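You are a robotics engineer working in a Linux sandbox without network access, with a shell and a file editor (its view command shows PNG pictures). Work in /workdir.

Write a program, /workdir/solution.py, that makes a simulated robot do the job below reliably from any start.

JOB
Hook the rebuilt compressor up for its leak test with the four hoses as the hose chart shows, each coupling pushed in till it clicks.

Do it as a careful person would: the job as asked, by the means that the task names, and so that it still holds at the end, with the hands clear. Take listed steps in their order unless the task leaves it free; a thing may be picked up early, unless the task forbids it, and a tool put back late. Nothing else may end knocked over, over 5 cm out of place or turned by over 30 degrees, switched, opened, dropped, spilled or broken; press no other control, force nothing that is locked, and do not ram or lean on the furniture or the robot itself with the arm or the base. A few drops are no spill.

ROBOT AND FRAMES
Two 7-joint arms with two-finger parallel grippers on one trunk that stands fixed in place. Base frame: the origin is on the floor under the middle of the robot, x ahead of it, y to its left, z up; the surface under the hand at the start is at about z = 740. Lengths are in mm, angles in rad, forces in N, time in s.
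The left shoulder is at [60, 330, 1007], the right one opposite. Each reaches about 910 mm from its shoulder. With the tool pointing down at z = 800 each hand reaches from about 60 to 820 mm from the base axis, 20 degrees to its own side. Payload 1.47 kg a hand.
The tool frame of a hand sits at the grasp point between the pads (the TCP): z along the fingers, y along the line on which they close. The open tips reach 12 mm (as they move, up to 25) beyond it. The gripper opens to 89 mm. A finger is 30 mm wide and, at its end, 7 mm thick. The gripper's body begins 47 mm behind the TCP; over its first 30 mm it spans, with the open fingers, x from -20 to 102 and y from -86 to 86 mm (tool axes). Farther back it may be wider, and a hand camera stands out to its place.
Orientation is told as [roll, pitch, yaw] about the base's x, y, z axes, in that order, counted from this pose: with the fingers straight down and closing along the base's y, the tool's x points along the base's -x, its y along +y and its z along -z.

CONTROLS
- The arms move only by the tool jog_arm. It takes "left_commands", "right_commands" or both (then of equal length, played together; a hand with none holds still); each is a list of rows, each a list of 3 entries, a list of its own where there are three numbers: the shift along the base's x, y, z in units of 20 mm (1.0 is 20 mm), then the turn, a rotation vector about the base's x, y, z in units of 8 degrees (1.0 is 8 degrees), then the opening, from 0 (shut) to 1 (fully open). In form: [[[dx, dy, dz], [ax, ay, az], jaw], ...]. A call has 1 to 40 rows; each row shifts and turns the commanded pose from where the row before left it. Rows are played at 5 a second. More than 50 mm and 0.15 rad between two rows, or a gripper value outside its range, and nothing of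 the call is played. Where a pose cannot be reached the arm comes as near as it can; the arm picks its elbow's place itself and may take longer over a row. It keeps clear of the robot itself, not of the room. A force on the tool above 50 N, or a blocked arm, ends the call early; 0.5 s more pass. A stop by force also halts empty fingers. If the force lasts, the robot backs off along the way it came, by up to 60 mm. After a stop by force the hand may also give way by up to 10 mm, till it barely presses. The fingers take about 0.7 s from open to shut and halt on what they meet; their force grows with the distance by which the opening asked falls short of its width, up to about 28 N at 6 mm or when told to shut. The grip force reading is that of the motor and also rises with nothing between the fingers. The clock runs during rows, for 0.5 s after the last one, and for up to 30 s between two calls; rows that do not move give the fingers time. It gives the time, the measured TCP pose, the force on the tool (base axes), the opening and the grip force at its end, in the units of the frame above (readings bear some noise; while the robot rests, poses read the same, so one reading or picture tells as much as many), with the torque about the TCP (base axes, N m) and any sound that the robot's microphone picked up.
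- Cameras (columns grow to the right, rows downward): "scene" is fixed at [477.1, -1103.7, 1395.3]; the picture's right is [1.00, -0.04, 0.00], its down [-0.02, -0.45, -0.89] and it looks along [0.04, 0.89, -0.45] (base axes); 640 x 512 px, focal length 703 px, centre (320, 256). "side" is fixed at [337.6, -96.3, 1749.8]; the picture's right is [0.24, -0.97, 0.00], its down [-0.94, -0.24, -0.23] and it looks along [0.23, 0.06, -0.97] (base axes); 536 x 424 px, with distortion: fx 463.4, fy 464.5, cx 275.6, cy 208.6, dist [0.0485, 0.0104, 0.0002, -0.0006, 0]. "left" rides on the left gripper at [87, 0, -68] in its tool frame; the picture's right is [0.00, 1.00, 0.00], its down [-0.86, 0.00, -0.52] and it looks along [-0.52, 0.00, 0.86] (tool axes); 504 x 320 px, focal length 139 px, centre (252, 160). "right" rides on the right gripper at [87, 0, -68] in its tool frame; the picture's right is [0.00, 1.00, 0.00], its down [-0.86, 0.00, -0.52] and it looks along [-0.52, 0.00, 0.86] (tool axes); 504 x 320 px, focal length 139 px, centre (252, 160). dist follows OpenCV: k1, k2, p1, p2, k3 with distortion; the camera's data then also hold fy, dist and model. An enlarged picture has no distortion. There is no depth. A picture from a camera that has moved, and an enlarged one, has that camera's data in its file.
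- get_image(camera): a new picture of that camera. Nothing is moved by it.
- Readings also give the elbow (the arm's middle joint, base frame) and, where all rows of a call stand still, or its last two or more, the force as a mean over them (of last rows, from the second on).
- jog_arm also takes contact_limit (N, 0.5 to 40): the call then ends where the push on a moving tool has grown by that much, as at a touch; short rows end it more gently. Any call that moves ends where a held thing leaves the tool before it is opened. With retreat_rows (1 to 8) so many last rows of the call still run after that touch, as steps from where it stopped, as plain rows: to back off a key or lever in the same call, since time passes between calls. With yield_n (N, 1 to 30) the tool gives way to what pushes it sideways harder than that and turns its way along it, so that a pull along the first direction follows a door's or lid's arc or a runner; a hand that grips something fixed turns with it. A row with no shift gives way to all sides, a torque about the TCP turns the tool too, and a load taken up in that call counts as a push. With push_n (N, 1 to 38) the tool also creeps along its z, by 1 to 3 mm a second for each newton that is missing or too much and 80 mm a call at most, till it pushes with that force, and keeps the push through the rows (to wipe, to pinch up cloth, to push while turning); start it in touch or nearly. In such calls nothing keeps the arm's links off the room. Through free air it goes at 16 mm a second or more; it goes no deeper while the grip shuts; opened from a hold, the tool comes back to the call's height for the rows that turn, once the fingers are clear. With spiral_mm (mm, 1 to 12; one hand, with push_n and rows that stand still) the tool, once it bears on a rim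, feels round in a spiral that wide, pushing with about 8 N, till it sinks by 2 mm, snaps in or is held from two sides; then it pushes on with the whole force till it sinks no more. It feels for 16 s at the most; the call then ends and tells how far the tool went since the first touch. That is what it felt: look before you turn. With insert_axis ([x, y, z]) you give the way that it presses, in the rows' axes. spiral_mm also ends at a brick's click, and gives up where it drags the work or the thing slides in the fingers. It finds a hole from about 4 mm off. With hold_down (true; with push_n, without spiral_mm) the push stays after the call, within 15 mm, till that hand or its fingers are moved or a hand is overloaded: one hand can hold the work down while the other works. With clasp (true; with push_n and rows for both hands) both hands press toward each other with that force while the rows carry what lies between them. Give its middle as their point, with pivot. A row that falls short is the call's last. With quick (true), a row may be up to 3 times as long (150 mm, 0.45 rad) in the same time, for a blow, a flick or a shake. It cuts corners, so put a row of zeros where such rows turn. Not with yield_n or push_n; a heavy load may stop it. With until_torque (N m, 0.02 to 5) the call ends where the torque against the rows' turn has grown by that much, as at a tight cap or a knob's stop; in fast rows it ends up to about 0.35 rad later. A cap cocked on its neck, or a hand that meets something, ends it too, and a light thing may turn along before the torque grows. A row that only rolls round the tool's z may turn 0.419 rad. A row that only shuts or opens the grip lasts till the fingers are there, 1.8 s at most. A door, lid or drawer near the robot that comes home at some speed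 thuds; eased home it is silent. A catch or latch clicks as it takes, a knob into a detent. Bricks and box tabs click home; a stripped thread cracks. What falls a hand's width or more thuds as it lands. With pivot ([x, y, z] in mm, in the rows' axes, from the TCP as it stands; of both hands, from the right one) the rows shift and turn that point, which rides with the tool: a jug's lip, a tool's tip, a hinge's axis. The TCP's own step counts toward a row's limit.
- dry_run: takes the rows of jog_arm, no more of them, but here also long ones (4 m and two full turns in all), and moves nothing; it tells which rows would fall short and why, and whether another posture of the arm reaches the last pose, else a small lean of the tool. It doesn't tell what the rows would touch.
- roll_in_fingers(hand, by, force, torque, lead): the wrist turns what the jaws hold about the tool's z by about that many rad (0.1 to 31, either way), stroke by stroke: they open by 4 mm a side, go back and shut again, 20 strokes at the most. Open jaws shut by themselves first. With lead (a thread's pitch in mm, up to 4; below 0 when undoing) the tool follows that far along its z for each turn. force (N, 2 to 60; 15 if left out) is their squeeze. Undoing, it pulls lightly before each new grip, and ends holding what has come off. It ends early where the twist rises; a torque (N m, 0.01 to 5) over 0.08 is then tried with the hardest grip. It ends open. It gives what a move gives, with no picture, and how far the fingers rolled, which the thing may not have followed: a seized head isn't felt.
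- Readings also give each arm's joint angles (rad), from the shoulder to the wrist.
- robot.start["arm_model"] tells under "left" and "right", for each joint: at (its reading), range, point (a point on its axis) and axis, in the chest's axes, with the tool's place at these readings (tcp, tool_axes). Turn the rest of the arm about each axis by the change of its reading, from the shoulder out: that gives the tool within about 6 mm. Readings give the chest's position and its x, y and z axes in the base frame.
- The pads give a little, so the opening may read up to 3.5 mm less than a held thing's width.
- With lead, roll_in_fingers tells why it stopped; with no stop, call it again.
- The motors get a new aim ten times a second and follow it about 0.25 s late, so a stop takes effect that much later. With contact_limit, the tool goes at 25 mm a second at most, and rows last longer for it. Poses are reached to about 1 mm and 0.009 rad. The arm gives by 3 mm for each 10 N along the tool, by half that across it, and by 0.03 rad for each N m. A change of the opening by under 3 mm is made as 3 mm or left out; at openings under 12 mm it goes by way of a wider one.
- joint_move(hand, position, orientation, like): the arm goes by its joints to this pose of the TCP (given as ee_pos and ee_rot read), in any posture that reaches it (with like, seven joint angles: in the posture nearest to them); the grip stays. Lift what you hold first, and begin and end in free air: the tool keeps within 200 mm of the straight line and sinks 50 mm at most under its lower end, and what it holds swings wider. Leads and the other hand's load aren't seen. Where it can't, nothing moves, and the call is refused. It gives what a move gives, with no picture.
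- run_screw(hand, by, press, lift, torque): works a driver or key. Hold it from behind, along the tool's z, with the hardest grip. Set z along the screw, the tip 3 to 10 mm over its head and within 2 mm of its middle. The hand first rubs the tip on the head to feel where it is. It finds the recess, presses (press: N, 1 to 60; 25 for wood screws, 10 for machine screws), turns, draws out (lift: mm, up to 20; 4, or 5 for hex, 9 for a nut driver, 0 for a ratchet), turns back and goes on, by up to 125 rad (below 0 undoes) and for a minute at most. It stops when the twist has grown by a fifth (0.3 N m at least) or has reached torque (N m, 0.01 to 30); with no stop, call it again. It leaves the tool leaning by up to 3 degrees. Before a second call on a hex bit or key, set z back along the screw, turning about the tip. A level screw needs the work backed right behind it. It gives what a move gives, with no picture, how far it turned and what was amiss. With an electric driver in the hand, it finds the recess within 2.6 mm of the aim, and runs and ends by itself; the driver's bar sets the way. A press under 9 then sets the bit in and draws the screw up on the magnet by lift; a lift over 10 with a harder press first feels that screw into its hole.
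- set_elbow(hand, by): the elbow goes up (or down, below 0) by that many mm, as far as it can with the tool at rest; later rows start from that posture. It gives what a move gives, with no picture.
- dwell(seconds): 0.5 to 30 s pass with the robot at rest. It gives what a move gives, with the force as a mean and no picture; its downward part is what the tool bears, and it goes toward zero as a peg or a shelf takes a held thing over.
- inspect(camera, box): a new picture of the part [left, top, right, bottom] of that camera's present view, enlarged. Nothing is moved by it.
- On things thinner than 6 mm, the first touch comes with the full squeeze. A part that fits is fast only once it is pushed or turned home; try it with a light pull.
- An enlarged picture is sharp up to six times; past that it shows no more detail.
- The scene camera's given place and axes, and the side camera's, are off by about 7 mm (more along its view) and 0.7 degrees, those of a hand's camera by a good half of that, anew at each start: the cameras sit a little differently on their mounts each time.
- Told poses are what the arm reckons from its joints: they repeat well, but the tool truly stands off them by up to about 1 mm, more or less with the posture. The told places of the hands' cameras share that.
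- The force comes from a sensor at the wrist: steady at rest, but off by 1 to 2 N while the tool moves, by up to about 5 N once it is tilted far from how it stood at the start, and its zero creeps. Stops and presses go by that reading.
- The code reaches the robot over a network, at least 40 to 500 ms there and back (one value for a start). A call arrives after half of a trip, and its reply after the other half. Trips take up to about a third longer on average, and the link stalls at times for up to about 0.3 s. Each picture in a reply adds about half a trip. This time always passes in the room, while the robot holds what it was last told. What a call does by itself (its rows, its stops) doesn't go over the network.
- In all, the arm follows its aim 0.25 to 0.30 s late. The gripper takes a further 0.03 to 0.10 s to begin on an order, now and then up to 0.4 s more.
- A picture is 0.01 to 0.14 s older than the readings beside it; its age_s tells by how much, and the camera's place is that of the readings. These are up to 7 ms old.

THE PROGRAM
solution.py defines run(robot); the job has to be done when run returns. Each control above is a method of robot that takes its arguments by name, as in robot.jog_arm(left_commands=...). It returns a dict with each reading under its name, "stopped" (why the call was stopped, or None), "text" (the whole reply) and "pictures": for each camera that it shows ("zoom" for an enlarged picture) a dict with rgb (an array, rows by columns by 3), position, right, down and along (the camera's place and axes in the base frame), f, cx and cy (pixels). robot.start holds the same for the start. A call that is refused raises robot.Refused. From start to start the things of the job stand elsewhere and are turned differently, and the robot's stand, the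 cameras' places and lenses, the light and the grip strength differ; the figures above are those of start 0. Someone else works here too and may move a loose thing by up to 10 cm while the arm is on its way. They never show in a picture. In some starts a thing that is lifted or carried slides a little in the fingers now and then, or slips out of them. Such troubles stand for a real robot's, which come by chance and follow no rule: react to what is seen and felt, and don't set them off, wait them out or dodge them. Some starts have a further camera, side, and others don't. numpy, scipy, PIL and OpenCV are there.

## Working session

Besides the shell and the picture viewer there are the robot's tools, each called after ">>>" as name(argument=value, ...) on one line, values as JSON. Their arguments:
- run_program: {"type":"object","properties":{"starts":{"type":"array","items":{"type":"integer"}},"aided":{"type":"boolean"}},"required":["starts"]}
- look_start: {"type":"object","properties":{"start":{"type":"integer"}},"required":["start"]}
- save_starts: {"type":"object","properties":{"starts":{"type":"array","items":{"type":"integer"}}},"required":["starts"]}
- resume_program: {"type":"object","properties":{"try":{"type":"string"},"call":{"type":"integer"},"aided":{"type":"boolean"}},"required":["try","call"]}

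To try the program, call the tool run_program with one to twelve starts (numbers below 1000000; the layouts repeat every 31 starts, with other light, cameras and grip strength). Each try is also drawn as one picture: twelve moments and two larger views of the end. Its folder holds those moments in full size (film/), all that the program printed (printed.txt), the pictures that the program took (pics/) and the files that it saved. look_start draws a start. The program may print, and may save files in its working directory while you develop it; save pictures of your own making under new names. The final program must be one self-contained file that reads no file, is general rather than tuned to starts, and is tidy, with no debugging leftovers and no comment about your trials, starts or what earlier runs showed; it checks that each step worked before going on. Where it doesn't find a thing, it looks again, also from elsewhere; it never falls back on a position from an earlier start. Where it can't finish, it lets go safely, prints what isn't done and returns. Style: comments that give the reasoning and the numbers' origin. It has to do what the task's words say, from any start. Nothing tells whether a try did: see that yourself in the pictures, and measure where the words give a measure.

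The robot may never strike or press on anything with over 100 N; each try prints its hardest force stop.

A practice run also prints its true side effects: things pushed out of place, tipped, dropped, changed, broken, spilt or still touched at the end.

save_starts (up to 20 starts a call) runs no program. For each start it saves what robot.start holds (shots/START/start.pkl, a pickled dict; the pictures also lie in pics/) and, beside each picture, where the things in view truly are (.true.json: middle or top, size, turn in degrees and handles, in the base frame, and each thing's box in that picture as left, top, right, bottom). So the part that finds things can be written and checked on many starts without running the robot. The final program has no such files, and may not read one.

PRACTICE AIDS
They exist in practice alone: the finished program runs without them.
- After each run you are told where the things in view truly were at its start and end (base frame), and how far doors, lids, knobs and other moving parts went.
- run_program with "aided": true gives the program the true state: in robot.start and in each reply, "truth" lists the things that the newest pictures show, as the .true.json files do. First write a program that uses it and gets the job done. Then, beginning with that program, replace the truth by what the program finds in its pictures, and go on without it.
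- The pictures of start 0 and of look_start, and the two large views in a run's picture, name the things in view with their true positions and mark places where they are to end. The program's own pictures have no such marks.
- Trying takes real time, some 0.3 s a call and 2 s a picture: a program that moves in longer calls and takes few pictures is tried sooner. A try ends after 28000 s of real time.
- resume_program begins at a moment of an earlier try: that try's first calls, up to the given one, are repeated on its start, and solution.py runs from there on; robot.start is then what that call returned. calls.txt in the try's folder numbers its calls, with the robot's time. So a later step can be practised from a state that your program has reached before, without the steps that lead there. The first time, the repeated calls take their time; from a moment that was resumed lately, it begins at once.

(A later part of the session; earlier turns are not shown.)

```bash
cd /workdir && cat src/60_job.py
```

```text
# ---------------------------------------------------------------- the job

SEATED = 12.0          # a body's middle over its socket's mouth, once it has snapped in
CATCH = 5.0            # it stands so much higher while it bears on the catch
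MOST_PUSH = 41.0       # push fits take up to 35 N; the robot stops at 50
GIVE = 0.65            # mm that the level hand yields to 1 N from below
MOST_STEPS = 24        # eight ends, with room for rakes, slips and things that were moved

# Looks for couplings as (target, camera's offset from it, tool's pitch, zoom),
# from the panel's foot and for the left hand; the right hand mirrors them.
# Looks overlap, so that two of them show each place.
OVER_BENCH = (((-135, 150, 0), (-150, 0, 340), 33, 2.0), ((-135, 360, 0), (-60, 0, 360), 25, 2.0))
FROM_FRONT = (((-20, 80, 70), (-185, 0, 190), 50, 2.0), ((-20, 280, 120), (-170, 0, 170), 53, 2.0))
FROM_ASIDE = (((-20, 40, 70), (-185, 120, 190), 50, 2.0), ((-20, 280, 120), (-170, -100, 170), 53, 2.0))
FROM_HIGH = (((30, 80, 40), (-110, 0, 440), 28, 2.6), ((30, 260, 40), (-110, 0, 440), 28, 2.6),
             ((-90, 480, 0), (-90, 0, 400), 25, 2.0), ((-250, 200, 0), (-20, 0, 380), 20, 2.0))

Plan = namedtuple("Plan", "cost coupling means socket")     # means: a Grip or a Rake


class Job:
    """What is known of the bench, and the steps that get the hoses plugged in."""

    def __init__(self, robot):
        self.hands = [Hand(robot, "left"), Hand(robot, "right")]
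        self.middle = np.array([700.0, 0.0, BENCH])    # the panel's foot; where to look first
        self.sockets, self.chart = {}, {}
        self.plugged = set()
        self.tried = []                                # poses of all grips and rakes so far

    # ------------------------------------------------------------ looking

    def tour(self, stations):
        """Pictures from both hands; stations(side) lists (target, camera's offset, axes, zoom)."""
        views = []
        for hand in self.hands:
            for target, offset, axes, zoom in stations(hand.side):
                pose = camera_at(target + offset, axes)
                # Hoses that are plugged in arch up into the lower looks.
                hand.wary |= bool(self.plugged) and pose.position[2] < self.middle[2] + 210
                views.append(hand.look_from(pose, target, zoom))
            hand.go_home()
        return views

    def find_sockets(self):
        """Look at the units from many sides, and from further aside if a socket is missing."""
        def stations(side):
            outer = self.middle + ([0, 270 + aside, 90] if side > 0 else [0, -280 + aside, 150])
            panel = self.middle + [0, 20 + aside, 52]
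            return [(outer, [-30, 40 * side, 270], pitched(25), 2.2),
                    (outer, [-170, 0, 230], pitched(45), 2.2),
                    (outer, [-60, -90 * side, 250], pitched(25), 2.2),
                    (panel, [-30, 0, 270], pitched(25), 2.2),
                    (panel, [-60, -60 * side, 250], pitched(10, -70 * side), 2.2),
                    (panel, [-180, 30 * side, 230], pitched(50), 2.2)]

        views = []
        for aside in (0, 90, -90):
            views += self.tour(stations)
            self.sockets = locate_sockets(views, [hand.camera for hand in self.hands])
            print({k: v.round(1).tolist() for k, v in self.sockets.items()})  # dev
            print("mounts", [(h.camera.mount[:3], np.degrees(h.camera.mount[3:])) for h in self.hands])  # dev
            if len(self.sockets) == len(SOCKETS):
                self.middle = (self.sockets["VAC"] + self.sockets["LOW"]) / 2
                self.middle[2] = np.mean([mouth[2] - SOCKETS[name] for name, mouth in self.sockets.items()])
                return True
        return False

    def find_chart(self):
        """Read the chart, which stands behind the panel; from elsewhere if a dot is hidden."""
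        dots = self.middle + [175, 0, 105]
        for offset, hand in itertools.product(([-350, 30, 170], [-300, 110, 250], [-400, -60, 220]), self.hands):
            pose = camera_at(dots + np.multiply(offset, [1, hand.side, 1]), pitched(52))
            self.chart = read_chart(hand.look_from(pose, dots, 2.2), dots)
            hand.go_home()
            print(self.chart)  # dev
            if self.chart:
                return True
        return False

    def survey(self, looks):
        return self.tour(lambda side: [(self.middle + np.multiply(target, [1, side, 1]), offset, pitched(pitch), zoom)
                                       for target, offset, pitch, zoom in looks])

    def is_loose(self, coupling):
        """False for a coupling that has been plugged in, and for brass taken for yellow."""
        return not any(np.linalg.norm((coupling.centre - mouth)[:2]) < 14
                       and coupling.centre[2] < mouth[2] + 2 * SEATED * (name in self.plugged)
                       for name, mouth in self.sockets.items())

    def check_plugs(self):
        """Strike off the sockets whose couplings have come out again.

        Where hoses hide a coupling from every look, its click has to do.
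        """
        unsure = {name: colour for colour, names in self.chart.items() for name in names}
        for looks in (FROM_FRONT, FROM_ASIDE):
            views = self.survey(looks) if unsure else []
            for name, colour in list(unsure.items()):
                seated = self.is_seated(views, colour, name)
                if seated is not None:
                    del unsure[name]
                if seated is False:
                    self.plugged.remove(name)

    def is_seated(self, views, colour, socket):
        """Whether a coupling of this colour is home in the socket; None if the views do not tell."""
        mouth = self.sockets[socket]
        guess = Coupling(colour, mouth + SEATED * UP, -UP)
        views = [view for view in views if view.shows(view.project(guess.centre)[0], 25)]
        if any(hole_near(view, mouth) is not None for view in views):
            print("empty", socket)  # dev
            return False
        if views:
            coupling, doubts = fit_coupling(views, guess, np.diag([3.0, 3, 0.05, 3, 3, 3]))
            rise = coupling.centre[2] - guess.centre[2]
            print("seated?", socket, coupling.centre - guess.centre, doubts)  # dev
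            # Seated ones read -4 to +1 mm; one that has not snapped stands 5 mm higher.
            if doubts.min() < 1.5 * MOST_DOUBT and rise > -4:
                return bool(rise < 2.5)
        return None

    # ------------------------------------------------------------ planning

    def free(self):
        """The sockets that each hose has yet to be plugged into."""
        return {colour: [name for name in names if name not in self.plugged]
                for colour, names in self.chart.items()}

    def obstacles(self, hoses=False):
        """Boxes round the units and the seated couplings, or round the hoses that rise from those."""
        boxes = [(self.sockets[name] - [9, 9, 0], self.sockets[name] + [9, 9, 200 if hoses else 40])
                 for name in self.plugged]
        return boxes if hoses else boxes + [
            (np.append(self.sockets[name][:2] + [x[0], y[0]], 0.0),
             np.append(self.sockets[name][:2] + [x[1], y[1]], self.middle[2] + height))
            for name, x, y, height in UNITS]

    def grips(self, coupling, others, views):
        """(cost, grip) for the ways to take a coupling.

        A plain grip costs about 7.  One that may graze a unit costs some 30
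        more, one with a finger over another hose some 100 more.
        """
        bench, hard, soft = self.middle[2], self.obstacles(), self.obstacles(hoses=True)
        down = frame(coupling.axis, -UP)[:, 0]
        for roll, lean, gap in itertools.product(range(-160, 181, 20), (15, 25, 35), (WORKING_GAP, 22.0)):
            approach = turn(coupling.axis * np.radians(roll)) @ down
            grip, depth = make_grip(coupling, approach, np.radians(lean), gap, bench)
            if depth < -3.0 or lowest_of_wrist(grip.pose) < bench + 5:
                continue
            points = hand_points(grip.pose, gap)
            room = min(clearance(points - back * grip.pose.axes[:, 2], hard) for back in (0, 45))
            if room > -5:          # the boxes are a little larger than what they hold
                yield (3 * np.linalg.norm(turn_between(grip.pose.axes, pitched(90 - lean)))
                       + 0.6 * (lean - 15) + 1.5 * (2 - depth) + 0.3 * (WORKING_GAP - gap)
                       + 10 * ramp(room, 25, 3) + 30 * ramp(room, 3, -5)
                       + 10 * ramp(clearance(points, soft), 5, -5)
                       + 2000 * crowding(grip, coupling, others, views, bench)), grip

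    def rakes(self, coupling, views):
        """(cost, rake) for the ways to draw a coupling away from the units, by itself or by its hose."""
        bench, hard = self.middle[2], self.obstacles()
        if clearance(coupling.centre[None], hard) > 90:      # further than the hand is wide
            return
        for spot in (coupling.centre, *hose_spots(views, coupling, bench)):
            along = np.linalg.norm(spot - coupling.centre)
            level = frame(UP, coupling.axis + coupling.centre - spot)[:, 0]
            pulls = [pull for pull in (np.cross(UP, level), np.cross(level, UP)) if pull[0] < 0.3]
            for pull, quarter, behind, tilt in itertools.product(pulls, range(4), (9, 17, 29), (0, 20, 35)):
                # The fingers slant away from the pull, which keeps the hand off the units.
                # Flat side on they fit into less room; edge on, the hand above them does.
                axes = frame(-UP - np.tan(np.radians(tilt)) * pull, turn(UP * quarter * np.pi / 2) @ level)
                half = 15.0 if quarter % 2 else FINGER_THICK
                tip = spot - (behind + half) * pull
                tip[2] = max(bench + 1.5 + half * np.sin(np.radians(tilt)), spot[2] - 8 - 0.1 * along)
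                rake = Rake(Pose(tip - FINGER_TIP * axes[:, 2], axes), 110 * pull)
                points = hand_points(rake.pose, 0.0)
                room = min(clearance(points + by, hard) for by in (0, 40 * UP, rake.pull / 2, rake.pull))
                if room > 2:
                    yield (40 + 0.05 * along + 0.3 * (29 - behind) + 0.1 * tilt + 0.4 * (half - FINGER_THICK)
                           + 10 * ramp(room, 12, 2)), rake

    def repeat_cost(self, pose):
        """A way that has been tried here has failed, or the coupling would be gone."""
        return sum(15 + 40 * (np.linalg.norm(turn_between(pose.axes, old.axes)) < 0.2)
                   for old in self.tried if np.linalg.norm(pose.position - old.position) < 25)

    def plans(self, views):
        """What could be done next, the cheapest first."""
        free = self.free()
        loose = [coupling for colour in COLOURS if free[colour]
                 for coupling in find_couplings(views, colour) if self.is_loose(coupling)]
        print("loose", [(c.colour, c.centre.round().tolist(), c.axis.round(1).tolist()) for c in loose])  # dev
        plans = []
        for colour, names in free.items():
            ends = [coupling for coupling in loose if coupling.colour == colour][:len(names)]
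            grips = [list(self.grips(end, [other for other in loose if other is not end], views)) for end in ends]
            for coupling, own in zip(ends, grips):
                # The hose runs off to one side: its left end goes to the left socket.
                left = (coupling.centre[1] > np.mean([end.centre[1] for end in ends])
                        if len(ends) == 2 else coupling.axis[1] > 0)
                socket, cost = names[0 if left else -1], 0.0
                if len(names) == 2:
                    # Finish a hose before the next.  Begin at its lower socket,
                    # which leaves the free end resting on the bench.
                    cost += 50 + 0.4 * max(0.0, SOCKETS[socket] - min(SOCKETS[name] for name in names) - 20)
                    cost += 5 * (not left)
                    # A hose that is pulled from under another, or over it, drags it to
                    # the units: so take the topmost first, and those nearest to the units.
                    cost += 30 * sum(lies_under(views, colour, other) for other in COLOURS
                                     if other != colour and len(free[other]) == 2)
                    cost += 0.12 * (self.middle[0] - np.mean([end.centre[0] - 150 * end.axis[0] for end in ends]))
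                # An end that lies too near a unit is best raked out while its hose still lies flat.
                for ways, more in ((own, 100 * (not all(grips))), (self.rakes(coupling, views), 0)):
                    options = [Plan(cost + more + extra + self.repeat_cost(means.pose), coupling, means, socket)
                               for extra, means in ways]
                    plans += sorted(options, key=lambda plan: plan.cost)[:8]
                    print("  ", colour, socket, round(cost), sorted(round(o.cost) for o in options)[:3])  # dev
        return sorted(plans, key=lambda plan: plan.cost)

    def over(self, pose):
        """Above the pose and before the hoses' arches, where the hand can move fast."""
        return Pose(np.array([min(pose.position[0], self.middle[0] - 180), pose.position[1], 1050.0]), pose.axes)

    def way_to(self, hand, grip):
        """Down to a view of the coupling from aside, then to one from straight before the fingers."""
        far, sideways = backed_off(grip.pose, 110), 90 * grip.pose.axes[:, 1]

        def merit(by):             # room first; then toward the robot, up and outward
            room = clearance(hand_points(shifted(far, by), grip.gap), self.obstacles())
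            return min(room, 15), by @ [-1.0, 0.3 * hand.side, 1.0]

        aside = shifted(far, max((sideways, -sideways), key=merit))
        return self.over(aside), aside, backed_off(grip.pose, 45)

    def way_from(self, hand, grasp, held, socket):
        """Up, then upright before the socket, then over it."""
        mouth = self.sockets[socket]
        return shifted(grasp, 60 * UP), upright(hand, held, mouth + [-90, 0, 55]), hovering(hand, held, mouth)

    def way_back(self, pose, distance):
        """Back along the fingers, then up before the hoses' arches."""
        back = backed_off(pose, distance)
        return back, self.over(back)

    def way_of_rake(self, rake):
        above = shifted(rake.pose, 40 * UP)
        before = shifted(above, rake.pull / 2)
        return self.over(before), before, above, rake.pose, shifted(rake.pose, rake.pull)

    def choose(self, plans):
        """The cheapest plan that a hand can follow all the way, with that hand; the nearer if both can.

        That hand is left over the place, in the posture from which the way was tried out.
        """
        for plan in plans:
            pose, mouth = plan.means.pose, self.sockets[plan.socket]
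            for hand in sorted(self.hands, key=lambda hand: -hand.side * (pose.position[1] + mouth[1])):
                if isinstance(plan.means, Rake):
                    over, *way = self.way_of_rake(plan.means)
                else:
                    held = in_tool(plan.coupling, pose)
                    home = upright(hand, held, mouth - 25 * UP)
                    over, *way = (*self.way_to(hand, plan.means), pose, *self.way_from(hand, pose, held, plan.socket),
                                  home, *self.way_back(home, 110))
                if all(map(hand.linkage.spans, way)):
                    if hand.go(over) and hand.reaches(*way):
                        return plan, hand
                    print("out of reach", hand.name, plan.socket, round(plan.cost))  # dev
                    hand.go(hand.home)
        return None, None

    # ------------------------------------------------------------ handling

    def rake(self, hand, rake):
        _, before, above, down, _ = self.way_of_rake(rake)
        hand.set_gap(0.0)
        if hand.move(before, above, contact_limit=TOUCH):
            hand.move(down, pace=5, contact_limit=5)
            print("rake", hand.name, rake, hand.pose.position - down.position)  # dev
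            hand.shift(rake.pull + UP, pace=10, contact_limit=10)

    def pick(self, hand, coupling, grip):
        """Look at the coupling from near and take it; returns it in tool axes, or None."""
        hand.gap, views = grip.gap, []
        for pose in self.way_to(hand, grip)[1:]:
            views.append(hand.look_from(pose, coupling.centre, 4.0, contact_limit=TOUCH))
            if hand.wary:
                return None
        seen, doubts = fit_coupling(views, coupling)
        print("pick", hand.name, grip.approach, "%.2f" % grip.lean, grip.gap, seen.centre - coupling.centre, seen.axis, doubts, true_off(seen))  # dev
        if doubts.max() > 1.5 * MOST_DOUBT or np.linalg.norm(seen.centre - coupling.centre) > 10:
            return None            # it has been moved since the survey, or is hidden
        # Where it lies flat on the bench, that tells its distance better than the pictures do.
        rise = self.middle[2] + BODY[2] - seen.centre[2]
        if abs(rise) < 3.5 and abs(seen.axis[2]) < 0.15 and grip.approach[2] < -0.7:
            ray = seen.centre - views[-1].pose()[0]
            seen = seen._replace(centre=seen.centre + ray * rise / ray[2])
            print("flat %.1f" % rise, true_off(seen))  # dev
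        grip, depth = make_grip(seen, grip.approach, grip.lean, grip.gap, self.middle[2])
        hand.move(backed_off(grip.pose, 25), grip.pose, pace=5, contact_limit=10)
        # Fingers that stay 4 mm short of the axis would squeeze the body out.
        if np.linalg.norm(hand.pose.position - grip.pose.position) < 4 + max(depth, 0):
            hand.set_gap(0.0)
        print("width", hand.width, hand.force, hand.pose.position - grip.pose.position, "depth %.1f" % depth)  # dev
        if not hand.holds(BODY):
            return None
        held = in_tool(seen, hand.pose)
        # The fingers centre what they hold.
        return held._replace(centre=held.centre * [1, 0, 1], axis=unit(held.axis * [1, 0, 1]))

    def measure(self, hand, held, socket):
        """The coupling in the fingers and the socket's mouth, as one picture shows them.

        What the arm's and the camera's places are off by cancels between the two.
        """
        mouth = self.sockets[socket]
        for _ in range(3):
            hand.settle()
            view = hand.look(in_base(held, hand.pose).centre - 16 * UP, 4.0)
            held, before = fit_held(view, held, hand.pose), held
            hole = hole_near(view, mouth)
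            print("held", before.centre, "%.2f" % lean_of(before), "seen", held.centre, "%.2f" % lean_of(held), "hole", hole if hole is None else hole - mouth, true_held(hand, held))  # dev
            if abs(lean_of(held) - lean_of(before)) < 0.08:
                break
            # The hose has tipped it, and may tip it further as it is stood up again.
            hand.move(hovering(hand, held, mouth), pace=8, contact_limit=TOUCH)
        return held, mouth if hole is None else hole

    def push(self, hand, held, mouth):
        """Push the coupling down in short steps, and ease off again.

        Returns "snapped", "stuck" (in the hole) or "astray", and the coupling's
        height over the mouth when it first bore on something.
        """
        hand.settle()
        axes, zero = hand.pose.axes, hand.force
        load, given, bent, bearing, result = np.zeros(3), np.zeros(3), np.zeros(3), np.inf, None
        trace = []  # dev
        while not result:
            # Going with the side force, and turning against the wrist's sag, keeps the nipple from binding.
            aside, spin = 0.15 * load * [1, 1, 0], turn_between(hand.pose.axes, axes)
            hand.play([hand.row(aside / 3 - UP, spin / 3)] * 3)
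            load, given, bent = hand.force - zero, given + aside, bent + spin
            height = in_base(held, hand.pose).centre[2] - mouth[2]
            if load[2] > 2.5 and np.isinf(bearing):
                bearing = height
            if "snap" in hand.text:
                result = "snapped"
            elif hand.stopped or load[2] > MOST_PUSH or height < 3:
                result = "stuck" if np.isfinite(bearing) else "astray"
            # By 13 N a nipple in the hole has sunk past the seal, to 15 to 19 mm; on the rim it has not.
            elif load[2] > 13 and bearing - height < 2 and not 13 < height < 20:
                result = "astray"
            trace.append("%.1f/%.0f" % (height, load[2]))  # dev
        print("push", " ".join(trace), load, result == "snapped", result, "bent", np.degrees(bent), "wrist %.0f" % hand.wrist_bottom(), hand.joints, hand.elbow)  # dev
        # Stop short of a pull: 5 N may be enough to draw the coupling out again.
        for _ in range(4):
            if load[2] > 5:
                share = 0.85 * (1 - 2 / load[2])
                hand.play([hand.row(share * (GIVE * load[2] * UP - given) / 5, -share * bent / 5)] * 5)
                load, given, bent = hand.force - zero, (1 - share) * given, (1 - share) * bent
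        print("eased", in_base(held, hand.pose).centre - mouth, load, np.degrees(turn_between(hand.pose.axes, axes)))  # dev
        return result, bearing

    def push_by_shoulder(self, hand, held, mouth):
        """Take a stuck coupling by its ferrule and push again; True if it snapped.

        The pads slide on the body at about 36 N, which the stiffest catch may
        ask for.  On the ferrule they come to bear on the body's shoulder.
        """
        stuck = Coupling(held.colour, mouth + (SEATED + CATCH) * UP, -UP)
        axes = upright(hand, held, mouth).axes
        place = Pose(stuck.centre + (4 - BODY[0]) * UP - axes @ FINGER_CORNER, axes)
        for _ in range(2):
            hand.set_gap(22.0)
            # The arm springs back as it lets go, so a second move takes up what the first is off by.
            if hand.move(place, pace=5, contact_limit=10) or not hand.stopped:
                hand.move(place, pace=5, contact_limit=10)
            hand.set_gap(0.0)
            print("shoulder width", hand.width, hand.force, hand.pose.position - place.position)  # dev
            if hand.holds(FERRULE) and self.push(hand, in_tool(stuck, hand.pose), mouth)[0] == "snapped":
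                return True
        return False

    def insert(self, hand, held, socket):
        """Push a coupling that hovers over its socket home; True if it snapped."""
        # From here to the click the wrist comes down by 42 mm.
        if hand.wrist_bottom() < self.middle[2] + 42 + 10:
            print("wrist too low", hand.wrist_bottom())  # dev
            return False
        # The hole takes a nipple that is up to 2 mm off, so aims 2.5 mm apart leave no gap.
        for x, y in ((0, 0), (0, 0), (2.5, 0), (-2.5, 0), (0, 2.5), (0, -2.5)):
            if not hand.holds(BODY):
                break
            held, mouth = self.measure(hand, held, socket)
            hand.move(upright(hand, held, mouth + [x, y, 3.5]), pace=8, contact_limit=TOUCH)
            result, bearing = self.push(hand, held, mouth)
            if result != "astray":
                return result == "snapped" or self.push_by_shoulder(hand, held, mouth)
            # The touch on the rim tells what the picture cannot: the distance from the camera.
            if abs(bearing - NIPPLE[1]) < 8:
                ray = held.centre - CAMERA_PLACE
                held = held._replace(centre=held.centre + ray * (NIPPLE[1] - bearing) / (hand.pose.axes[2] @ ray))
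            hand.move(shifted(hand.pose, 20 * UP), hovering(hand, held, mouth), pace=8)
        return False

    def plug(self, hand, held, socket):
        """Carry the coupling to its socket and push it home; True if it snapped.

        One that will not go in, or has slid off its body, is put back where it was taken.
        """
        grasp = hand.pose
        lifted, before, hover = self.way_from(hand, grasp, held, socket)
        if hand.move(lifted, before, hover, pace=20, contact_limit=TOUCH):
            if self.insert(hand, held, socket):
                return True
            hand.move(shifted(hand.pose, 30 * UP), before, pace=20, contact_limit=2 * TOUCH)
        if hand.holds():
            hand.move(lifted, shifted(grasp, 3 * UP), pace=20, contact_limit=10)
        return False

    def leave(self, hand, *ways):
        """Let go and go home, by these ways or else back along the fingers."""
        if hand.holds():
            hand.set_gap(32.0)
        # A hose that lies over the hand slips off further back.
        for way in [*ways, *(self.way_back(hand.pose, distance) for distance in (110, 190, 270))]:
            hand.move(*way, pace=20, contact_limit=TOUCH)
            if not hand.stopped:
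                break
        hand.go_home()

    def next_plan(self):
        """Look until there is something to do; returns it and the hand for it, or None twice."""
        views = []
        begun = {colour for colour, names in self.free().items() if len(names) == 1}
        for looks in (OVER_BENCH, FROM_FRONT, FROM_HIGH):
            views += self.survey(looks)
            plans = self.plans(views)
            # Search on for the free end of a hose that is half done, before another is laid over it.
            if begun <= {plan.coupling.colour for plan in plans} or looks is FROM_HIGH:
                plan, hand = self.choose(plans)
                if plan:
                    return plan, hand
        return None, None

    def carry_out(self, plan, hand):
        print("PLAN", hand.name, plan.coupling.colour, plan.socket, type(plan.means).__name__, round(plan.cost))  # dev
        self.tried.append(plan.means.pose)
        if isinstance(plan.means, Rake):
            self.rake(hand, plan.means)
            self.leave(hand)
            return
        held = self.pick(hand, plan.coupling, plan.means)
        way_in = hand.trail[:3]
        if held and self.plug(hand, held, plan.socket):
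            self.plugged.add(plan.socket)
            self.leave(hand)
        else:
            self.leave(hand, way_in[::-1])     # any other way may hook the camera on a hose

    def plug_all(self):
        for _ in range(MOST_STEPS):
            print("=====")  # dev
            plan, hand = self.next_plan()
            if not plan:
                break
            self.carry_out(plan, hand)
            if len(self.plugged) == len(SOCKETS):
                self.check_plugs()
                if len(self.plugged) == len(SOCKETS):
                    break


def run(robot):
    job = Job(robot)
    for hand in job.hands:
        hand.go(hand.home)
        hand.sight_fingertips()
    if not job.find_sockets():
        print("Nothing done: sockets not found:", ", ".join(name for name in SOCKETS if name not in job.sockets))
    elif not job.find_chart():
        print("Nothing done: the hose chart could not be read.")
    else:
        job.plug_all()
        missing = [f"{colour} hose at {name}" for colour, names in job.free().items() for name in names]
        print("Not done: " + ", ".join(missing) if missing else "All eight couplings have clicked in.")
```

```bash
cd /workdir && cat src/50_hand.py
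```

```text
# ---------------------------------------------------------------- arms

Pose = namedtuple("Pose", "position axes")

TOOL_DOWN = np.diag([-1.0, 1.0, -1.0])       # the tool's axes at roll = pitch = yaw = 0
CAMERA_PLACE = np.array([87.0, 0.0, -68.0])  # in tool axes, from the task
CAMERA_AXES = frame([-0.516, 0.0, 0.856], [0.0, 1.0, 0.0])
PICTURE = np.array([504.0, 320.0])
FOCAL = 139.0
OPENING = 89.0
WORKING_GAP = 28.0                           # 6 mm of room on each side of a coupling's body
TOUCH = 15.0       # ends a move near things; a dragged hose and the sensor's drift stay under it

# With the elbow swung this far out from straight up, the wrist turns the tool from down
# to level without passing through its straight pose, and ends above the tool's axis.
ELBOW_OUT = np.radians(70)


def pitched(degrees, yaw=0.0):
    """Tool axes with the camera on the far side, pitched up from straight down."""
    pitch = np.radians(degrees)
    return turn(UP * np.radians(yaw)) @ frame([np.sin(pitch), 0, -np.cos(pitch)],
                                              [np.cos(pitch), 0, np.sin(pitch)])


def camera_at(place, axes):
    """The tool's pose that puts its camera at this place."""
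    return Pose(np.asarray(place, float) - axes @ CAMERA_PLACE, axes)


def backed_off(pose, by):
    return Pose(pose.position - by * pose.axes[:, 2], pose.axes)


def shifted(pose, by):
    return Pose(pose.position + by, pose.axes)


class Linkage:
    """An arm's joints as the robot describes them, in the base frame."""

    def __init__(self, start, name, side):
        model, chest = start["arm_model"][name], np.array(start["chest axes"])
        self.side, self.at, self.ranges = side, np.array(model["at"]), np.array(model["range"])
        self.points, self.axes = start["chest position"] + model["point"] @ chest, model["axis"] @ chest
        self.shoulder = self.points[1]
        self.tool = Pose(start["chest position"] + model["tcp"] @ chest, (model["tool_axes"] @ chest).T)

    def follow(self, joints):
        """The tool's pose, and the places of shoulder, elbow and wrist, at these joint angles."""
        axes, shift, places = np.eye(3), np.zeros(3), []
        for point, axis, angle in zip(self.points, self.axes, joints - self.at):
            places.append(axes @ point + shift)
            axes = axes @ turn(angle * unit(axis))
            shift = places[-1] - axes @ point
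        return Pose(axes @ self.tool.position + shift, axes @ self.tool.axes), places[1::2]

    def posture(self, pose):
        """Joint angles that reach a pose with the elbow out, or as nearly out as they can."""
        def misfit(joints):
            tool, (shoulder, elbow, wrist) = self.follow(joints)
            up, right, _ = (elbow - shoulder) @ frame(wrist - shoulder, UP)
            return [*(tool.position - pose.position) / 300, *turn_between(pose.axes, tool.axes),
                    0.1 * (np.arctan2(-self.side * right, up) - ELBOW_OUT)]

        # From the posture at home, with the last joint turned as the tool is.
        yaw = self.side * np.arctan2(pose.axes[1, 0], pose.axes[0, 0])
        guess = np.clip([0.9, -0.6, -1.0, 2.2, -0.9, 1.4, (yaw + 0.3 + np.pi) % (2 * np.pi) - np.pi], -3, 3)
        return least_squares(misfit, guess, bounds=0.97 * self.ranges.T, xtol=1e-4).x

    def spans(self, pose):
        """False if the tool's root lies further from the shoulder than the arm is long."""
        return np.linalg.norm(backed_off(pose, 247).position - self.shoulder) < 725


class Hand:
    """One arm with its gripper and its camera."""

    def __init__(self, robot, name):
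        self.robot, self.name, self.camera = robot, name, Camera()
        self.side = 1 if name == "left" else -1
        self.linkage = Linkage(robot.start, name, self.side)
        self.home = Pose(np.array([430.0, 420.0 * self.side, 1080.0]), pitched(28))
        self.gap, self.wary = WORKING_GAP, False
        self.trail = []            # where each move has begun, since the arm last took up its posture
        self.note(robot.start)

    def note(self, reply):
        def read(key):
            return np.array(reply[f"{self.name}_{key}"], float)

        self.pose = Pose(read("ee_pos"), Rotation.from_euler("xyz", read("ee_rot")).as_matrix() @ TOOL_DOWN)
        self.force, self.width = read("ft_force"), float(read("grip_width"))
        self.joints = read("joint angles")
        self.elbow = read("elbow")  # dev
        self.stopped, self.text = reply.get("stopped"), reply.get("text", "")

    def row(self, shift=np.zeros(3), spin=np.zeros(3)):
        return [(shift / 20).tolist(), (spin / np.radians(8)).tolist(), self.gap / OPENING]

    def rows(self, path, pace, swing):
        """Rows along the path, each of pace mm and swing rad at the most."""
        rows = []
        for start, end in zip([self.pose, *path], path):
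            shift, spin = end.position - start.position, turn_between(start.axes, end.axes)
            count = int(max(np.linalg.norm(shift) / pace, np.linalg.norm(spin) / swing)) + 1
            rows += [self.row(shift / count, spin / count)] * count
        return rows

    def play(self, rows, **limits):
        for first in range(0, len(rows), 40):
            self.note(self.robot.jog_arm(**{f"{self.name}_commands": rows[first:first + 40]}, **limits))
            if self.stopped:
                break

    def move(self, *path, pace=40.0, **limits):
        """Go along the path; tells whether the tool got to its end.

        A hand that has met something feels its way until a move goes through.
        """
        if self.wary:
            limits.setdefault("contact_limit", TOUCH)
        self.trail.append(self.pose)
        self.play(self.rows(path, pace, 0.13), **limits)
        self.wary = bool(self.stopped)
        return np.linalg.norm(self.pose.position - path[-1].position) < 5 and not self.stopped

    def shift(self, by, **options):
        return self.move(shifted(self.pose, by), **options)

    def reaches(self, *path):
        rows = self.rows(path, 400.0, 1.0)
        return "fall short" not in self.robot.dry_run(**{f"{self.name}_commands": rows})["text"]

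    def set_gap(self, gap):
        self.gap = gap
        self.play([self.row()] * 2)

    def holds(self, part=None):
        """Whether the fingers are shut on this part of a coupling, or on anything at all.

        The pads give, so they read up to 3.5 mm less than what they hold.
        """
        return self.gap == 0 and (self.width > 1.5 if part is None else abs(self.width - 2 * part[2]) < 3)

    def go(self, pose):
        """Go through free air by the joints, into the posture with the elbow out; True if there."""
        angles = Rotation.from_matrix(pose.axes @ TOOL_DOWN).as_euler("xyz")
        try:
            self.note(self.robot.joint_move(hand=self.name, position=pose.position.tolist(),
                                            orientation=angles.tolist(), like=self.linkage.posture(pose).tolist()))
        except self.robot.Refused:
            return False
        self.trail = []
        print("go", self.name, self.joints - self.linkage.posture(pose), self.elbow)  # dev
        return not self.stopped

    def go_home(self):
        """Go home on a straight line, and take up the posture there."""
        self.gap = WORKING_GAP
        self.move(self.home)
        if not self.stopped and not self.go(self.home):
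            # An elbow that has ended up at the trunk bars the way.
            self.note(self.robot.set_elbow(hand=self.name, by=200))
            self.go(self.home)

    def wrist_bottom(self):
        """The height of the wrist housing's underside while the fingers close level."""
        return self.linkage.follow(self.joints)[1][2][2] - 78

    def settle(self):
        self.note(self.robot.dwell(seconds=0.5))

    def look(self, target, zoom):
        """An enlarged picture with the target as near to its middle as can be."""
        position, axes = self.pose
        local = ((target - position) @ axes - CAMERA_PLACE) @ CAMERA_AXES
        size = PICTURE / zoom
        corner = np.clip((PICTURE - size) / 2 + FOCAL * local[:2] / max(local[2], 1.0), 0, PICTURE - size)
        box = [int(round(edge)) for edge in (*corner, *(corner + size))]
        return View(self.robot.inspect(camera=self.name, box=box)["pictures"]["zoom"], self.camera)

    def look_from(self, pose, target, zoom, **limits):
        self.move(pose, **limits)
        self.settle()
        return self.look(target, zoom)

    def sight_fingertips(self):
        """Find the black fingers' ends against the bench, for the camera's calibration.

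        Far things leave open whether a camera is shifted or turned; these near ones tell.
        """
        for inward in (90, 160, 0):
            self.move(shifted(self.home, [0, -inward * self.side, 0]))
            self.settle()
            # The middles of the fingers' edges on the camera's side, measured at the working gap.
            places = self.pose.position + np.array([[15.0, side * (self.width / 2 + 4.1), 23.7]
                                                    for side in (-1, 1)]) @ self.pose.axes.T
            view = self.look(places.mean(axis=0), 4.0)
            expected = view.project(places)[0]
            dark = ndimage.binary_opening(view.light < 0.45 * np.median(view.light), iterations=3)
            left = np.arange(view.size[0]) < expected[:, 0].mean()
            pixels = np.array([top_of_largest(dark & half) for half in (left, ~left)])
            print("tips", pixels - expected)  # dev
            if np.linalg.norm(np.diff(pixels - expected, axis=0)) < 25 and np.ptp(pixels[:, 1]) < 5:
                self.camera.fingertips = [(view, *pair) for pair in zip(places, pixels)]
                break
        self.move(self.home)
```

```bash
cd /workdir && cat src/20_view.py src/30_sockets.py src/35_chart.py
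```

```text
# ---------------------------------------------------------------- pictures

class Camera:
    """What has been learnt about a hand camera."""

    def __init__(self):
        self.mount = np.zeros(6)   # shift and turn from the told pose, own axes
        self.cast = None           # chroma of the grey bench
        self.fingertips = []       # (view, place, pixel) of each finger's end


class View:
    """One picture of a hand camera, with its place and its colour masks."""

    def __init__(self, picture, camera):
        self.camera = camera
        self.f = picture["f"]
        self.centre = np.array([picture["cx"], picture["cy"]])
        self.told_position = np.array(picture["position"], float)
        self.told_axes = np.column_stack([picture[k] for k in ("right", "down", "along")])
        self.size = np.array(picture["rgb"].shape[1::-1])
        # Log ratios of the channels do not depend on the light's strength; the
        # 6 added keeps the grain of black parts from reading as colour.
        smooth = cv2.GaussianBlur(picture["rgb"].astype(np.float32), (0, 0), 0.7)
        self.light, logs = smooth.max(axis=-1), np.log(smooth + 6)
        chroma = np.stack([logs[..., 0] - logs[..., 1], logs[..., 2] - logs[..., 1]], -1)
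        if camera.cast is None:
            grey = np.abs(chroma).max(-1) < 0.25
            camera.cast = np.median(chroma[grey], axis=0)
        self.red_green, self.blue_green = np.moveaxis(chroma - camera.cast, -1, 0)
        self.masks, self.depths = {}, {}

    def pose(self, mount=None):
        mount = self.camera.mount if mount is None else mount
        return (self.told_position + self.told_axes @ mount[:3],
                self.told_axes @ turn(mount[3:]))

    def project(self, points, mount=None):
        """Pixels of points, and how many mm a pixel spans at each."""
        position, axes = self.pose(mount)
        local = (np.asarray(points) - position) @ axes
        span = np.maximum(local[..., 2], 1.0) / self.f
        return self.centre + local[..., :2] / span[..., None], span

    def at_height(self, pixel, z):
        """Where the ray of a pixel meets the height z."""
        position, axes = self.pose()
        ray = axes @ np.append((pixel - self.centre) / self.f, 1.0)
        return position + np.multiply.outer((z - position[2]) / ray[2], ray)

    def shows(self, pixels, margin=0.0):
        margin = np.asarray(margin)[..., None]
        return np.all((pixels >= margin) & (pixels <= self.size - 1 - margin), axis=-1)

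    def mask(self, colour):
        """How much each pixel looks like this colour, from 0 to 1.

        Brass lies at (0.2, -0.7).  Kept out are the pump's teal (-0.9, 0), the
        compressor's blue plate (-1.6, 0.6) and the next bench's green (-0.35, -0.2).
        """
        if colour not in self.masks:
            u, w = self.red_green, self.blue_green
            self.masks[colour] = {
                "yellow": lambda: ramp(w, -0.55, -0.92) * ramp(np.abs(u - 0.25), 0.5, 0.35),
                "green": lambda: ramp(u, -0.25, -0.75) * ramp(w - 0.25 * u, 0.05, -0.05),
                "blue": lambda: ramp(w, 0.22, 0.62) * ramp(u + 1.9 * w, -0.2, 0.05) * ramp(u, 0.1, -0.1),
                "red": lambda: ramp(u, 0.4, 1.0) * ramp(w, -0.75, -0.5),
                "brass": lambda: ramp(w, -0.15, -0.55) * ramp(np.abs(u - 0.15), 0.4, 0.25),
            }[colour]().astype(np.float32)
        return self.masks[colour]

    def strength(self, colour):
        """Each pixel's share of this colour: 1 on a hose, less under a sheen, 0 on grey."""
        u, w = COLOURS[colour]
        return (u * self.red_green + w * self.blue_green) / (u * u + w * w)

    def depth_in(self, colour):
        """How many pixels each pixel lies inside a patch of this colour."""
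        if colour not in self.depths:
            patch = cv2.medianBlur(np.uint8(self.mask(colour) > 0.4), 3)
            self.depths[colour] = cv2.distanceTransform(patch, cv2.DIST_L2, 0)
        return self.depths[colour]

    def hoses(self, but=None):
        """How much each pixel looks like any hose, but for that of one colour."""
        if ("hoses", but) not in self.masks:
            self.masks["hoses", but] = np.max([self.mask(c) for c in COLOURS if c != but], axis=0)
        return self.masks["hoses", but]


def sample(image, pixels):
    """The image's values at (column, row) places, 0 outside of it."""
    return ndimage.map_coordinates(image, [pixels[..., 1], pixels[..., 0]], order=1)


def top_of_largest(mask):
    """The middle of the top edge of a mask's largest patch, as (column, row)."""
    patches, _ = ndimage.label(mask)
    rows, columns = np.nonzero(patches == np.argmax(np.bincount(patches[mask], minlength=1)))
    return columns[np.abs(rows - rows.min() - 7.5) < 4].mean(), rows.min()     # under its round corners


# ---------------------------------------------------------------- sockets

def find_holes(view):
    """Round colourless spots that brass encloses, as (pixel, long radius)."""
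    brass = view.mask("brass")
    solid = brass > 0.5
    spots, _ = ndimage.label(ndimage.binary_fill_holes(solid) & ~solid)
    holes = []
    for label, box in enumerate(ndimage.find_objects(spots), 1):
        box = tuple(slice(max(s.start - 3, 0), s.stop + 3) for s in box)
        spot = spots[box] == label
        if spot.sum() < 12:
            continue
        weight = ndimage.binary_dilation(spot) * (1 - brass[box])
        rows, columns = np.mgrid[:spot.shape[0], :spot.shape[1]]
        places = np.stack([columns.ravel() + box[1].start, rows.ravel() + box[0].start])
        radii = 2 * np.sqrt(np.linalg.eigvalsh(np.cov(places[:, spot.ravel()], bias=True)))
        # An ellipse fills its own second moments; glints and gaps do not.
        if spot.sum() > 0.92 * np.pi * radii.prod() and radii[0] > 0.45 * radii[1]:
            holes.append((np.average(places, axis=1, weights=weight.ravel()), radii[1]))
    return holes


def hole_near(view, mouth):
    """Where the view shows the open hole of the socket with this mouth, or None."""
    holes = [view.at_height(pixel, mouth[2]) for pixel, radius in find_holes(view)
             if 0.65 < radius * view.project(mouth)[1] / HOLE_RADIUS < 1.45]
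    return next((hole for hole in holes if np.linalg.norm(hole - mouth) < 4), None)


def meeting_point(sightings):
    """The point nearest to the rays of these (view, pixel) pairs."""
    lhs, rhs = np.zeros((3, 3)), np.zeros(3)
    for view, pixel in sightings:
        origin = view.pose()[0]
        ray = unit(view.at_height(pixel, BENCH) - origin)
        square = np.eye(3) - np.outer(ray, ray)
        lhs += square
        rhs += square @ origin
    return np.linalg.lstsq(lhs, rhs, rcond=None)[0]


def group_holes(views, tolerance):
    """Sort the holes of several views into sockets: [(point, sightings)]."""
    holes = [(view, pixel, radius) for view in views for pixel, radius in find_holes(view)]

    def agrees(hole, point):
        view, pixel, radius = hole
        seen, span = view.project(point)
        return (np.linalg.norm(seen - pixel) * span < tolerance
                and 0.65 < radius * span / HOLE_RADIUS < 1.45)

    guesses = []
    for a, b in itertools.combinations(holes, 2):
        if np.linalg.norm(a[0].told_position - b[0].told_position) < 60:
            continue               # too short a base line for a depth
        point = meeting_point([a[:2], b[:2]])
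        off = min(abs(point[2] - BENCH - height) for height in SOCKETS.values())
        if off < 2 * tolerance and agrees(a, point) and agrees(b, point):
            guesses.append((off, {i for i, hole in enumerate(holes) if agrees(hole, point)}))
    groups = []
    while guesses:
        _, members = max(guesses, key=lambda guess: (len(guess[1]), -guess[0]))
        sightings = [holes[i][:2] for i in sorted(members)]
        groups.append((meeting_point(sightings), sightings))
        guesses = [guess for guess in guesses if not guess[1] & members]
    return groups


def adjust(groups, cameras):
    """Fit the sockets' places and the cameras' mounts to all sightings at once."""
    spread = np.array([4.0] * 3 + [0.007] * 3)   # mount errors that the task gives
    count = 3 * len(groups)

    def misfit(x):
        mounts = dict(zip(cameras, x[count:].reshape(-1, 6) * spread))
        errors = [0.4 * x[count:]]               # weighs them against 0.4 px of noise
        for point, (_, sightings) in zip(x[:count].reshape(-1, 3), groups):
            errors += [view.project(point, mounts[view.camera])[0] - pixel
                       for view, pixel in sightings]
        errors += [0.4 * (view.project(place, mounts[camera])[0] - pixel)      # good to 1 px
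                   for camera in cameras for view, place, pixel in camera.fingertips]
        return np.concatenate(errors)

    start = np.concatenate([point for point, _ in groups] + [c.mount / spread for c in cameras])
    x = least_squares(misfit, start, loss="soft_l1").x
    for camera, mount in zip(cameras, x[count:].reshape(-1, 6)):
        camera.mount = mount * spread
    return x[:count].reshape(-1, 3)


def locate_sockets(views, cameras):
    """The sockets' mouths by name; a unit counts only with all its sockets seen."""
    points = []
    for tolerance in (9.0, 4.0, 2.0):            # shrinks as the mounts get known
        groups = group_holes(views, tolerance)
        if not groups:
            return {}
        points = adjust(groups, cameras)
    found = {}
    for height in set(SOCKETS.values()):
        names = [name for name in SOCKETS if SOCKETS[name] == height]
        level = sorted((p for p in points if abs(p[2] - BENCH - height) < 6), key=lambda p: -p[1])
        if len(level) == len(names):
            found.update(zip(names, level))
    return found


# ---------------------------------------------------------------- the chart

def read_chart(view, place):
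    """The two sockets that each colour joins, or {} if the picture does not tell.

    The chart, at about this place, draws a hose as an arch between two dots.
    The eight dots stand in a level row, in the order of the sockets.
    """
    span = view.project(place)[1]
    dots = []
    for colour in COLOURS:
        # Pixels lie up to 6 mm deep in a dot, and 3 mm in an arch.
        cores, count = ndimage.label(ndimage.binary_dilation(view.depth_in(colour) * span > 4, iterations=3))
        dots += [(column, row, colour)
                 for row, column in ndimage.center_of_mass(cores > 0, cores, range(1, count + 1))]
    for _, level, _ in dots:
        colours = [colour for _, row, colour in sorted(dots) if abs(row - level) * span < 20]
        if sorted(colours) == sorted([*COLOURS, *COLOURS]):
            return {colour: [name for name, seen in zip(SOCKETS, colours) if seen == colour]
                    for colour in COLOURS}
    return {}
```

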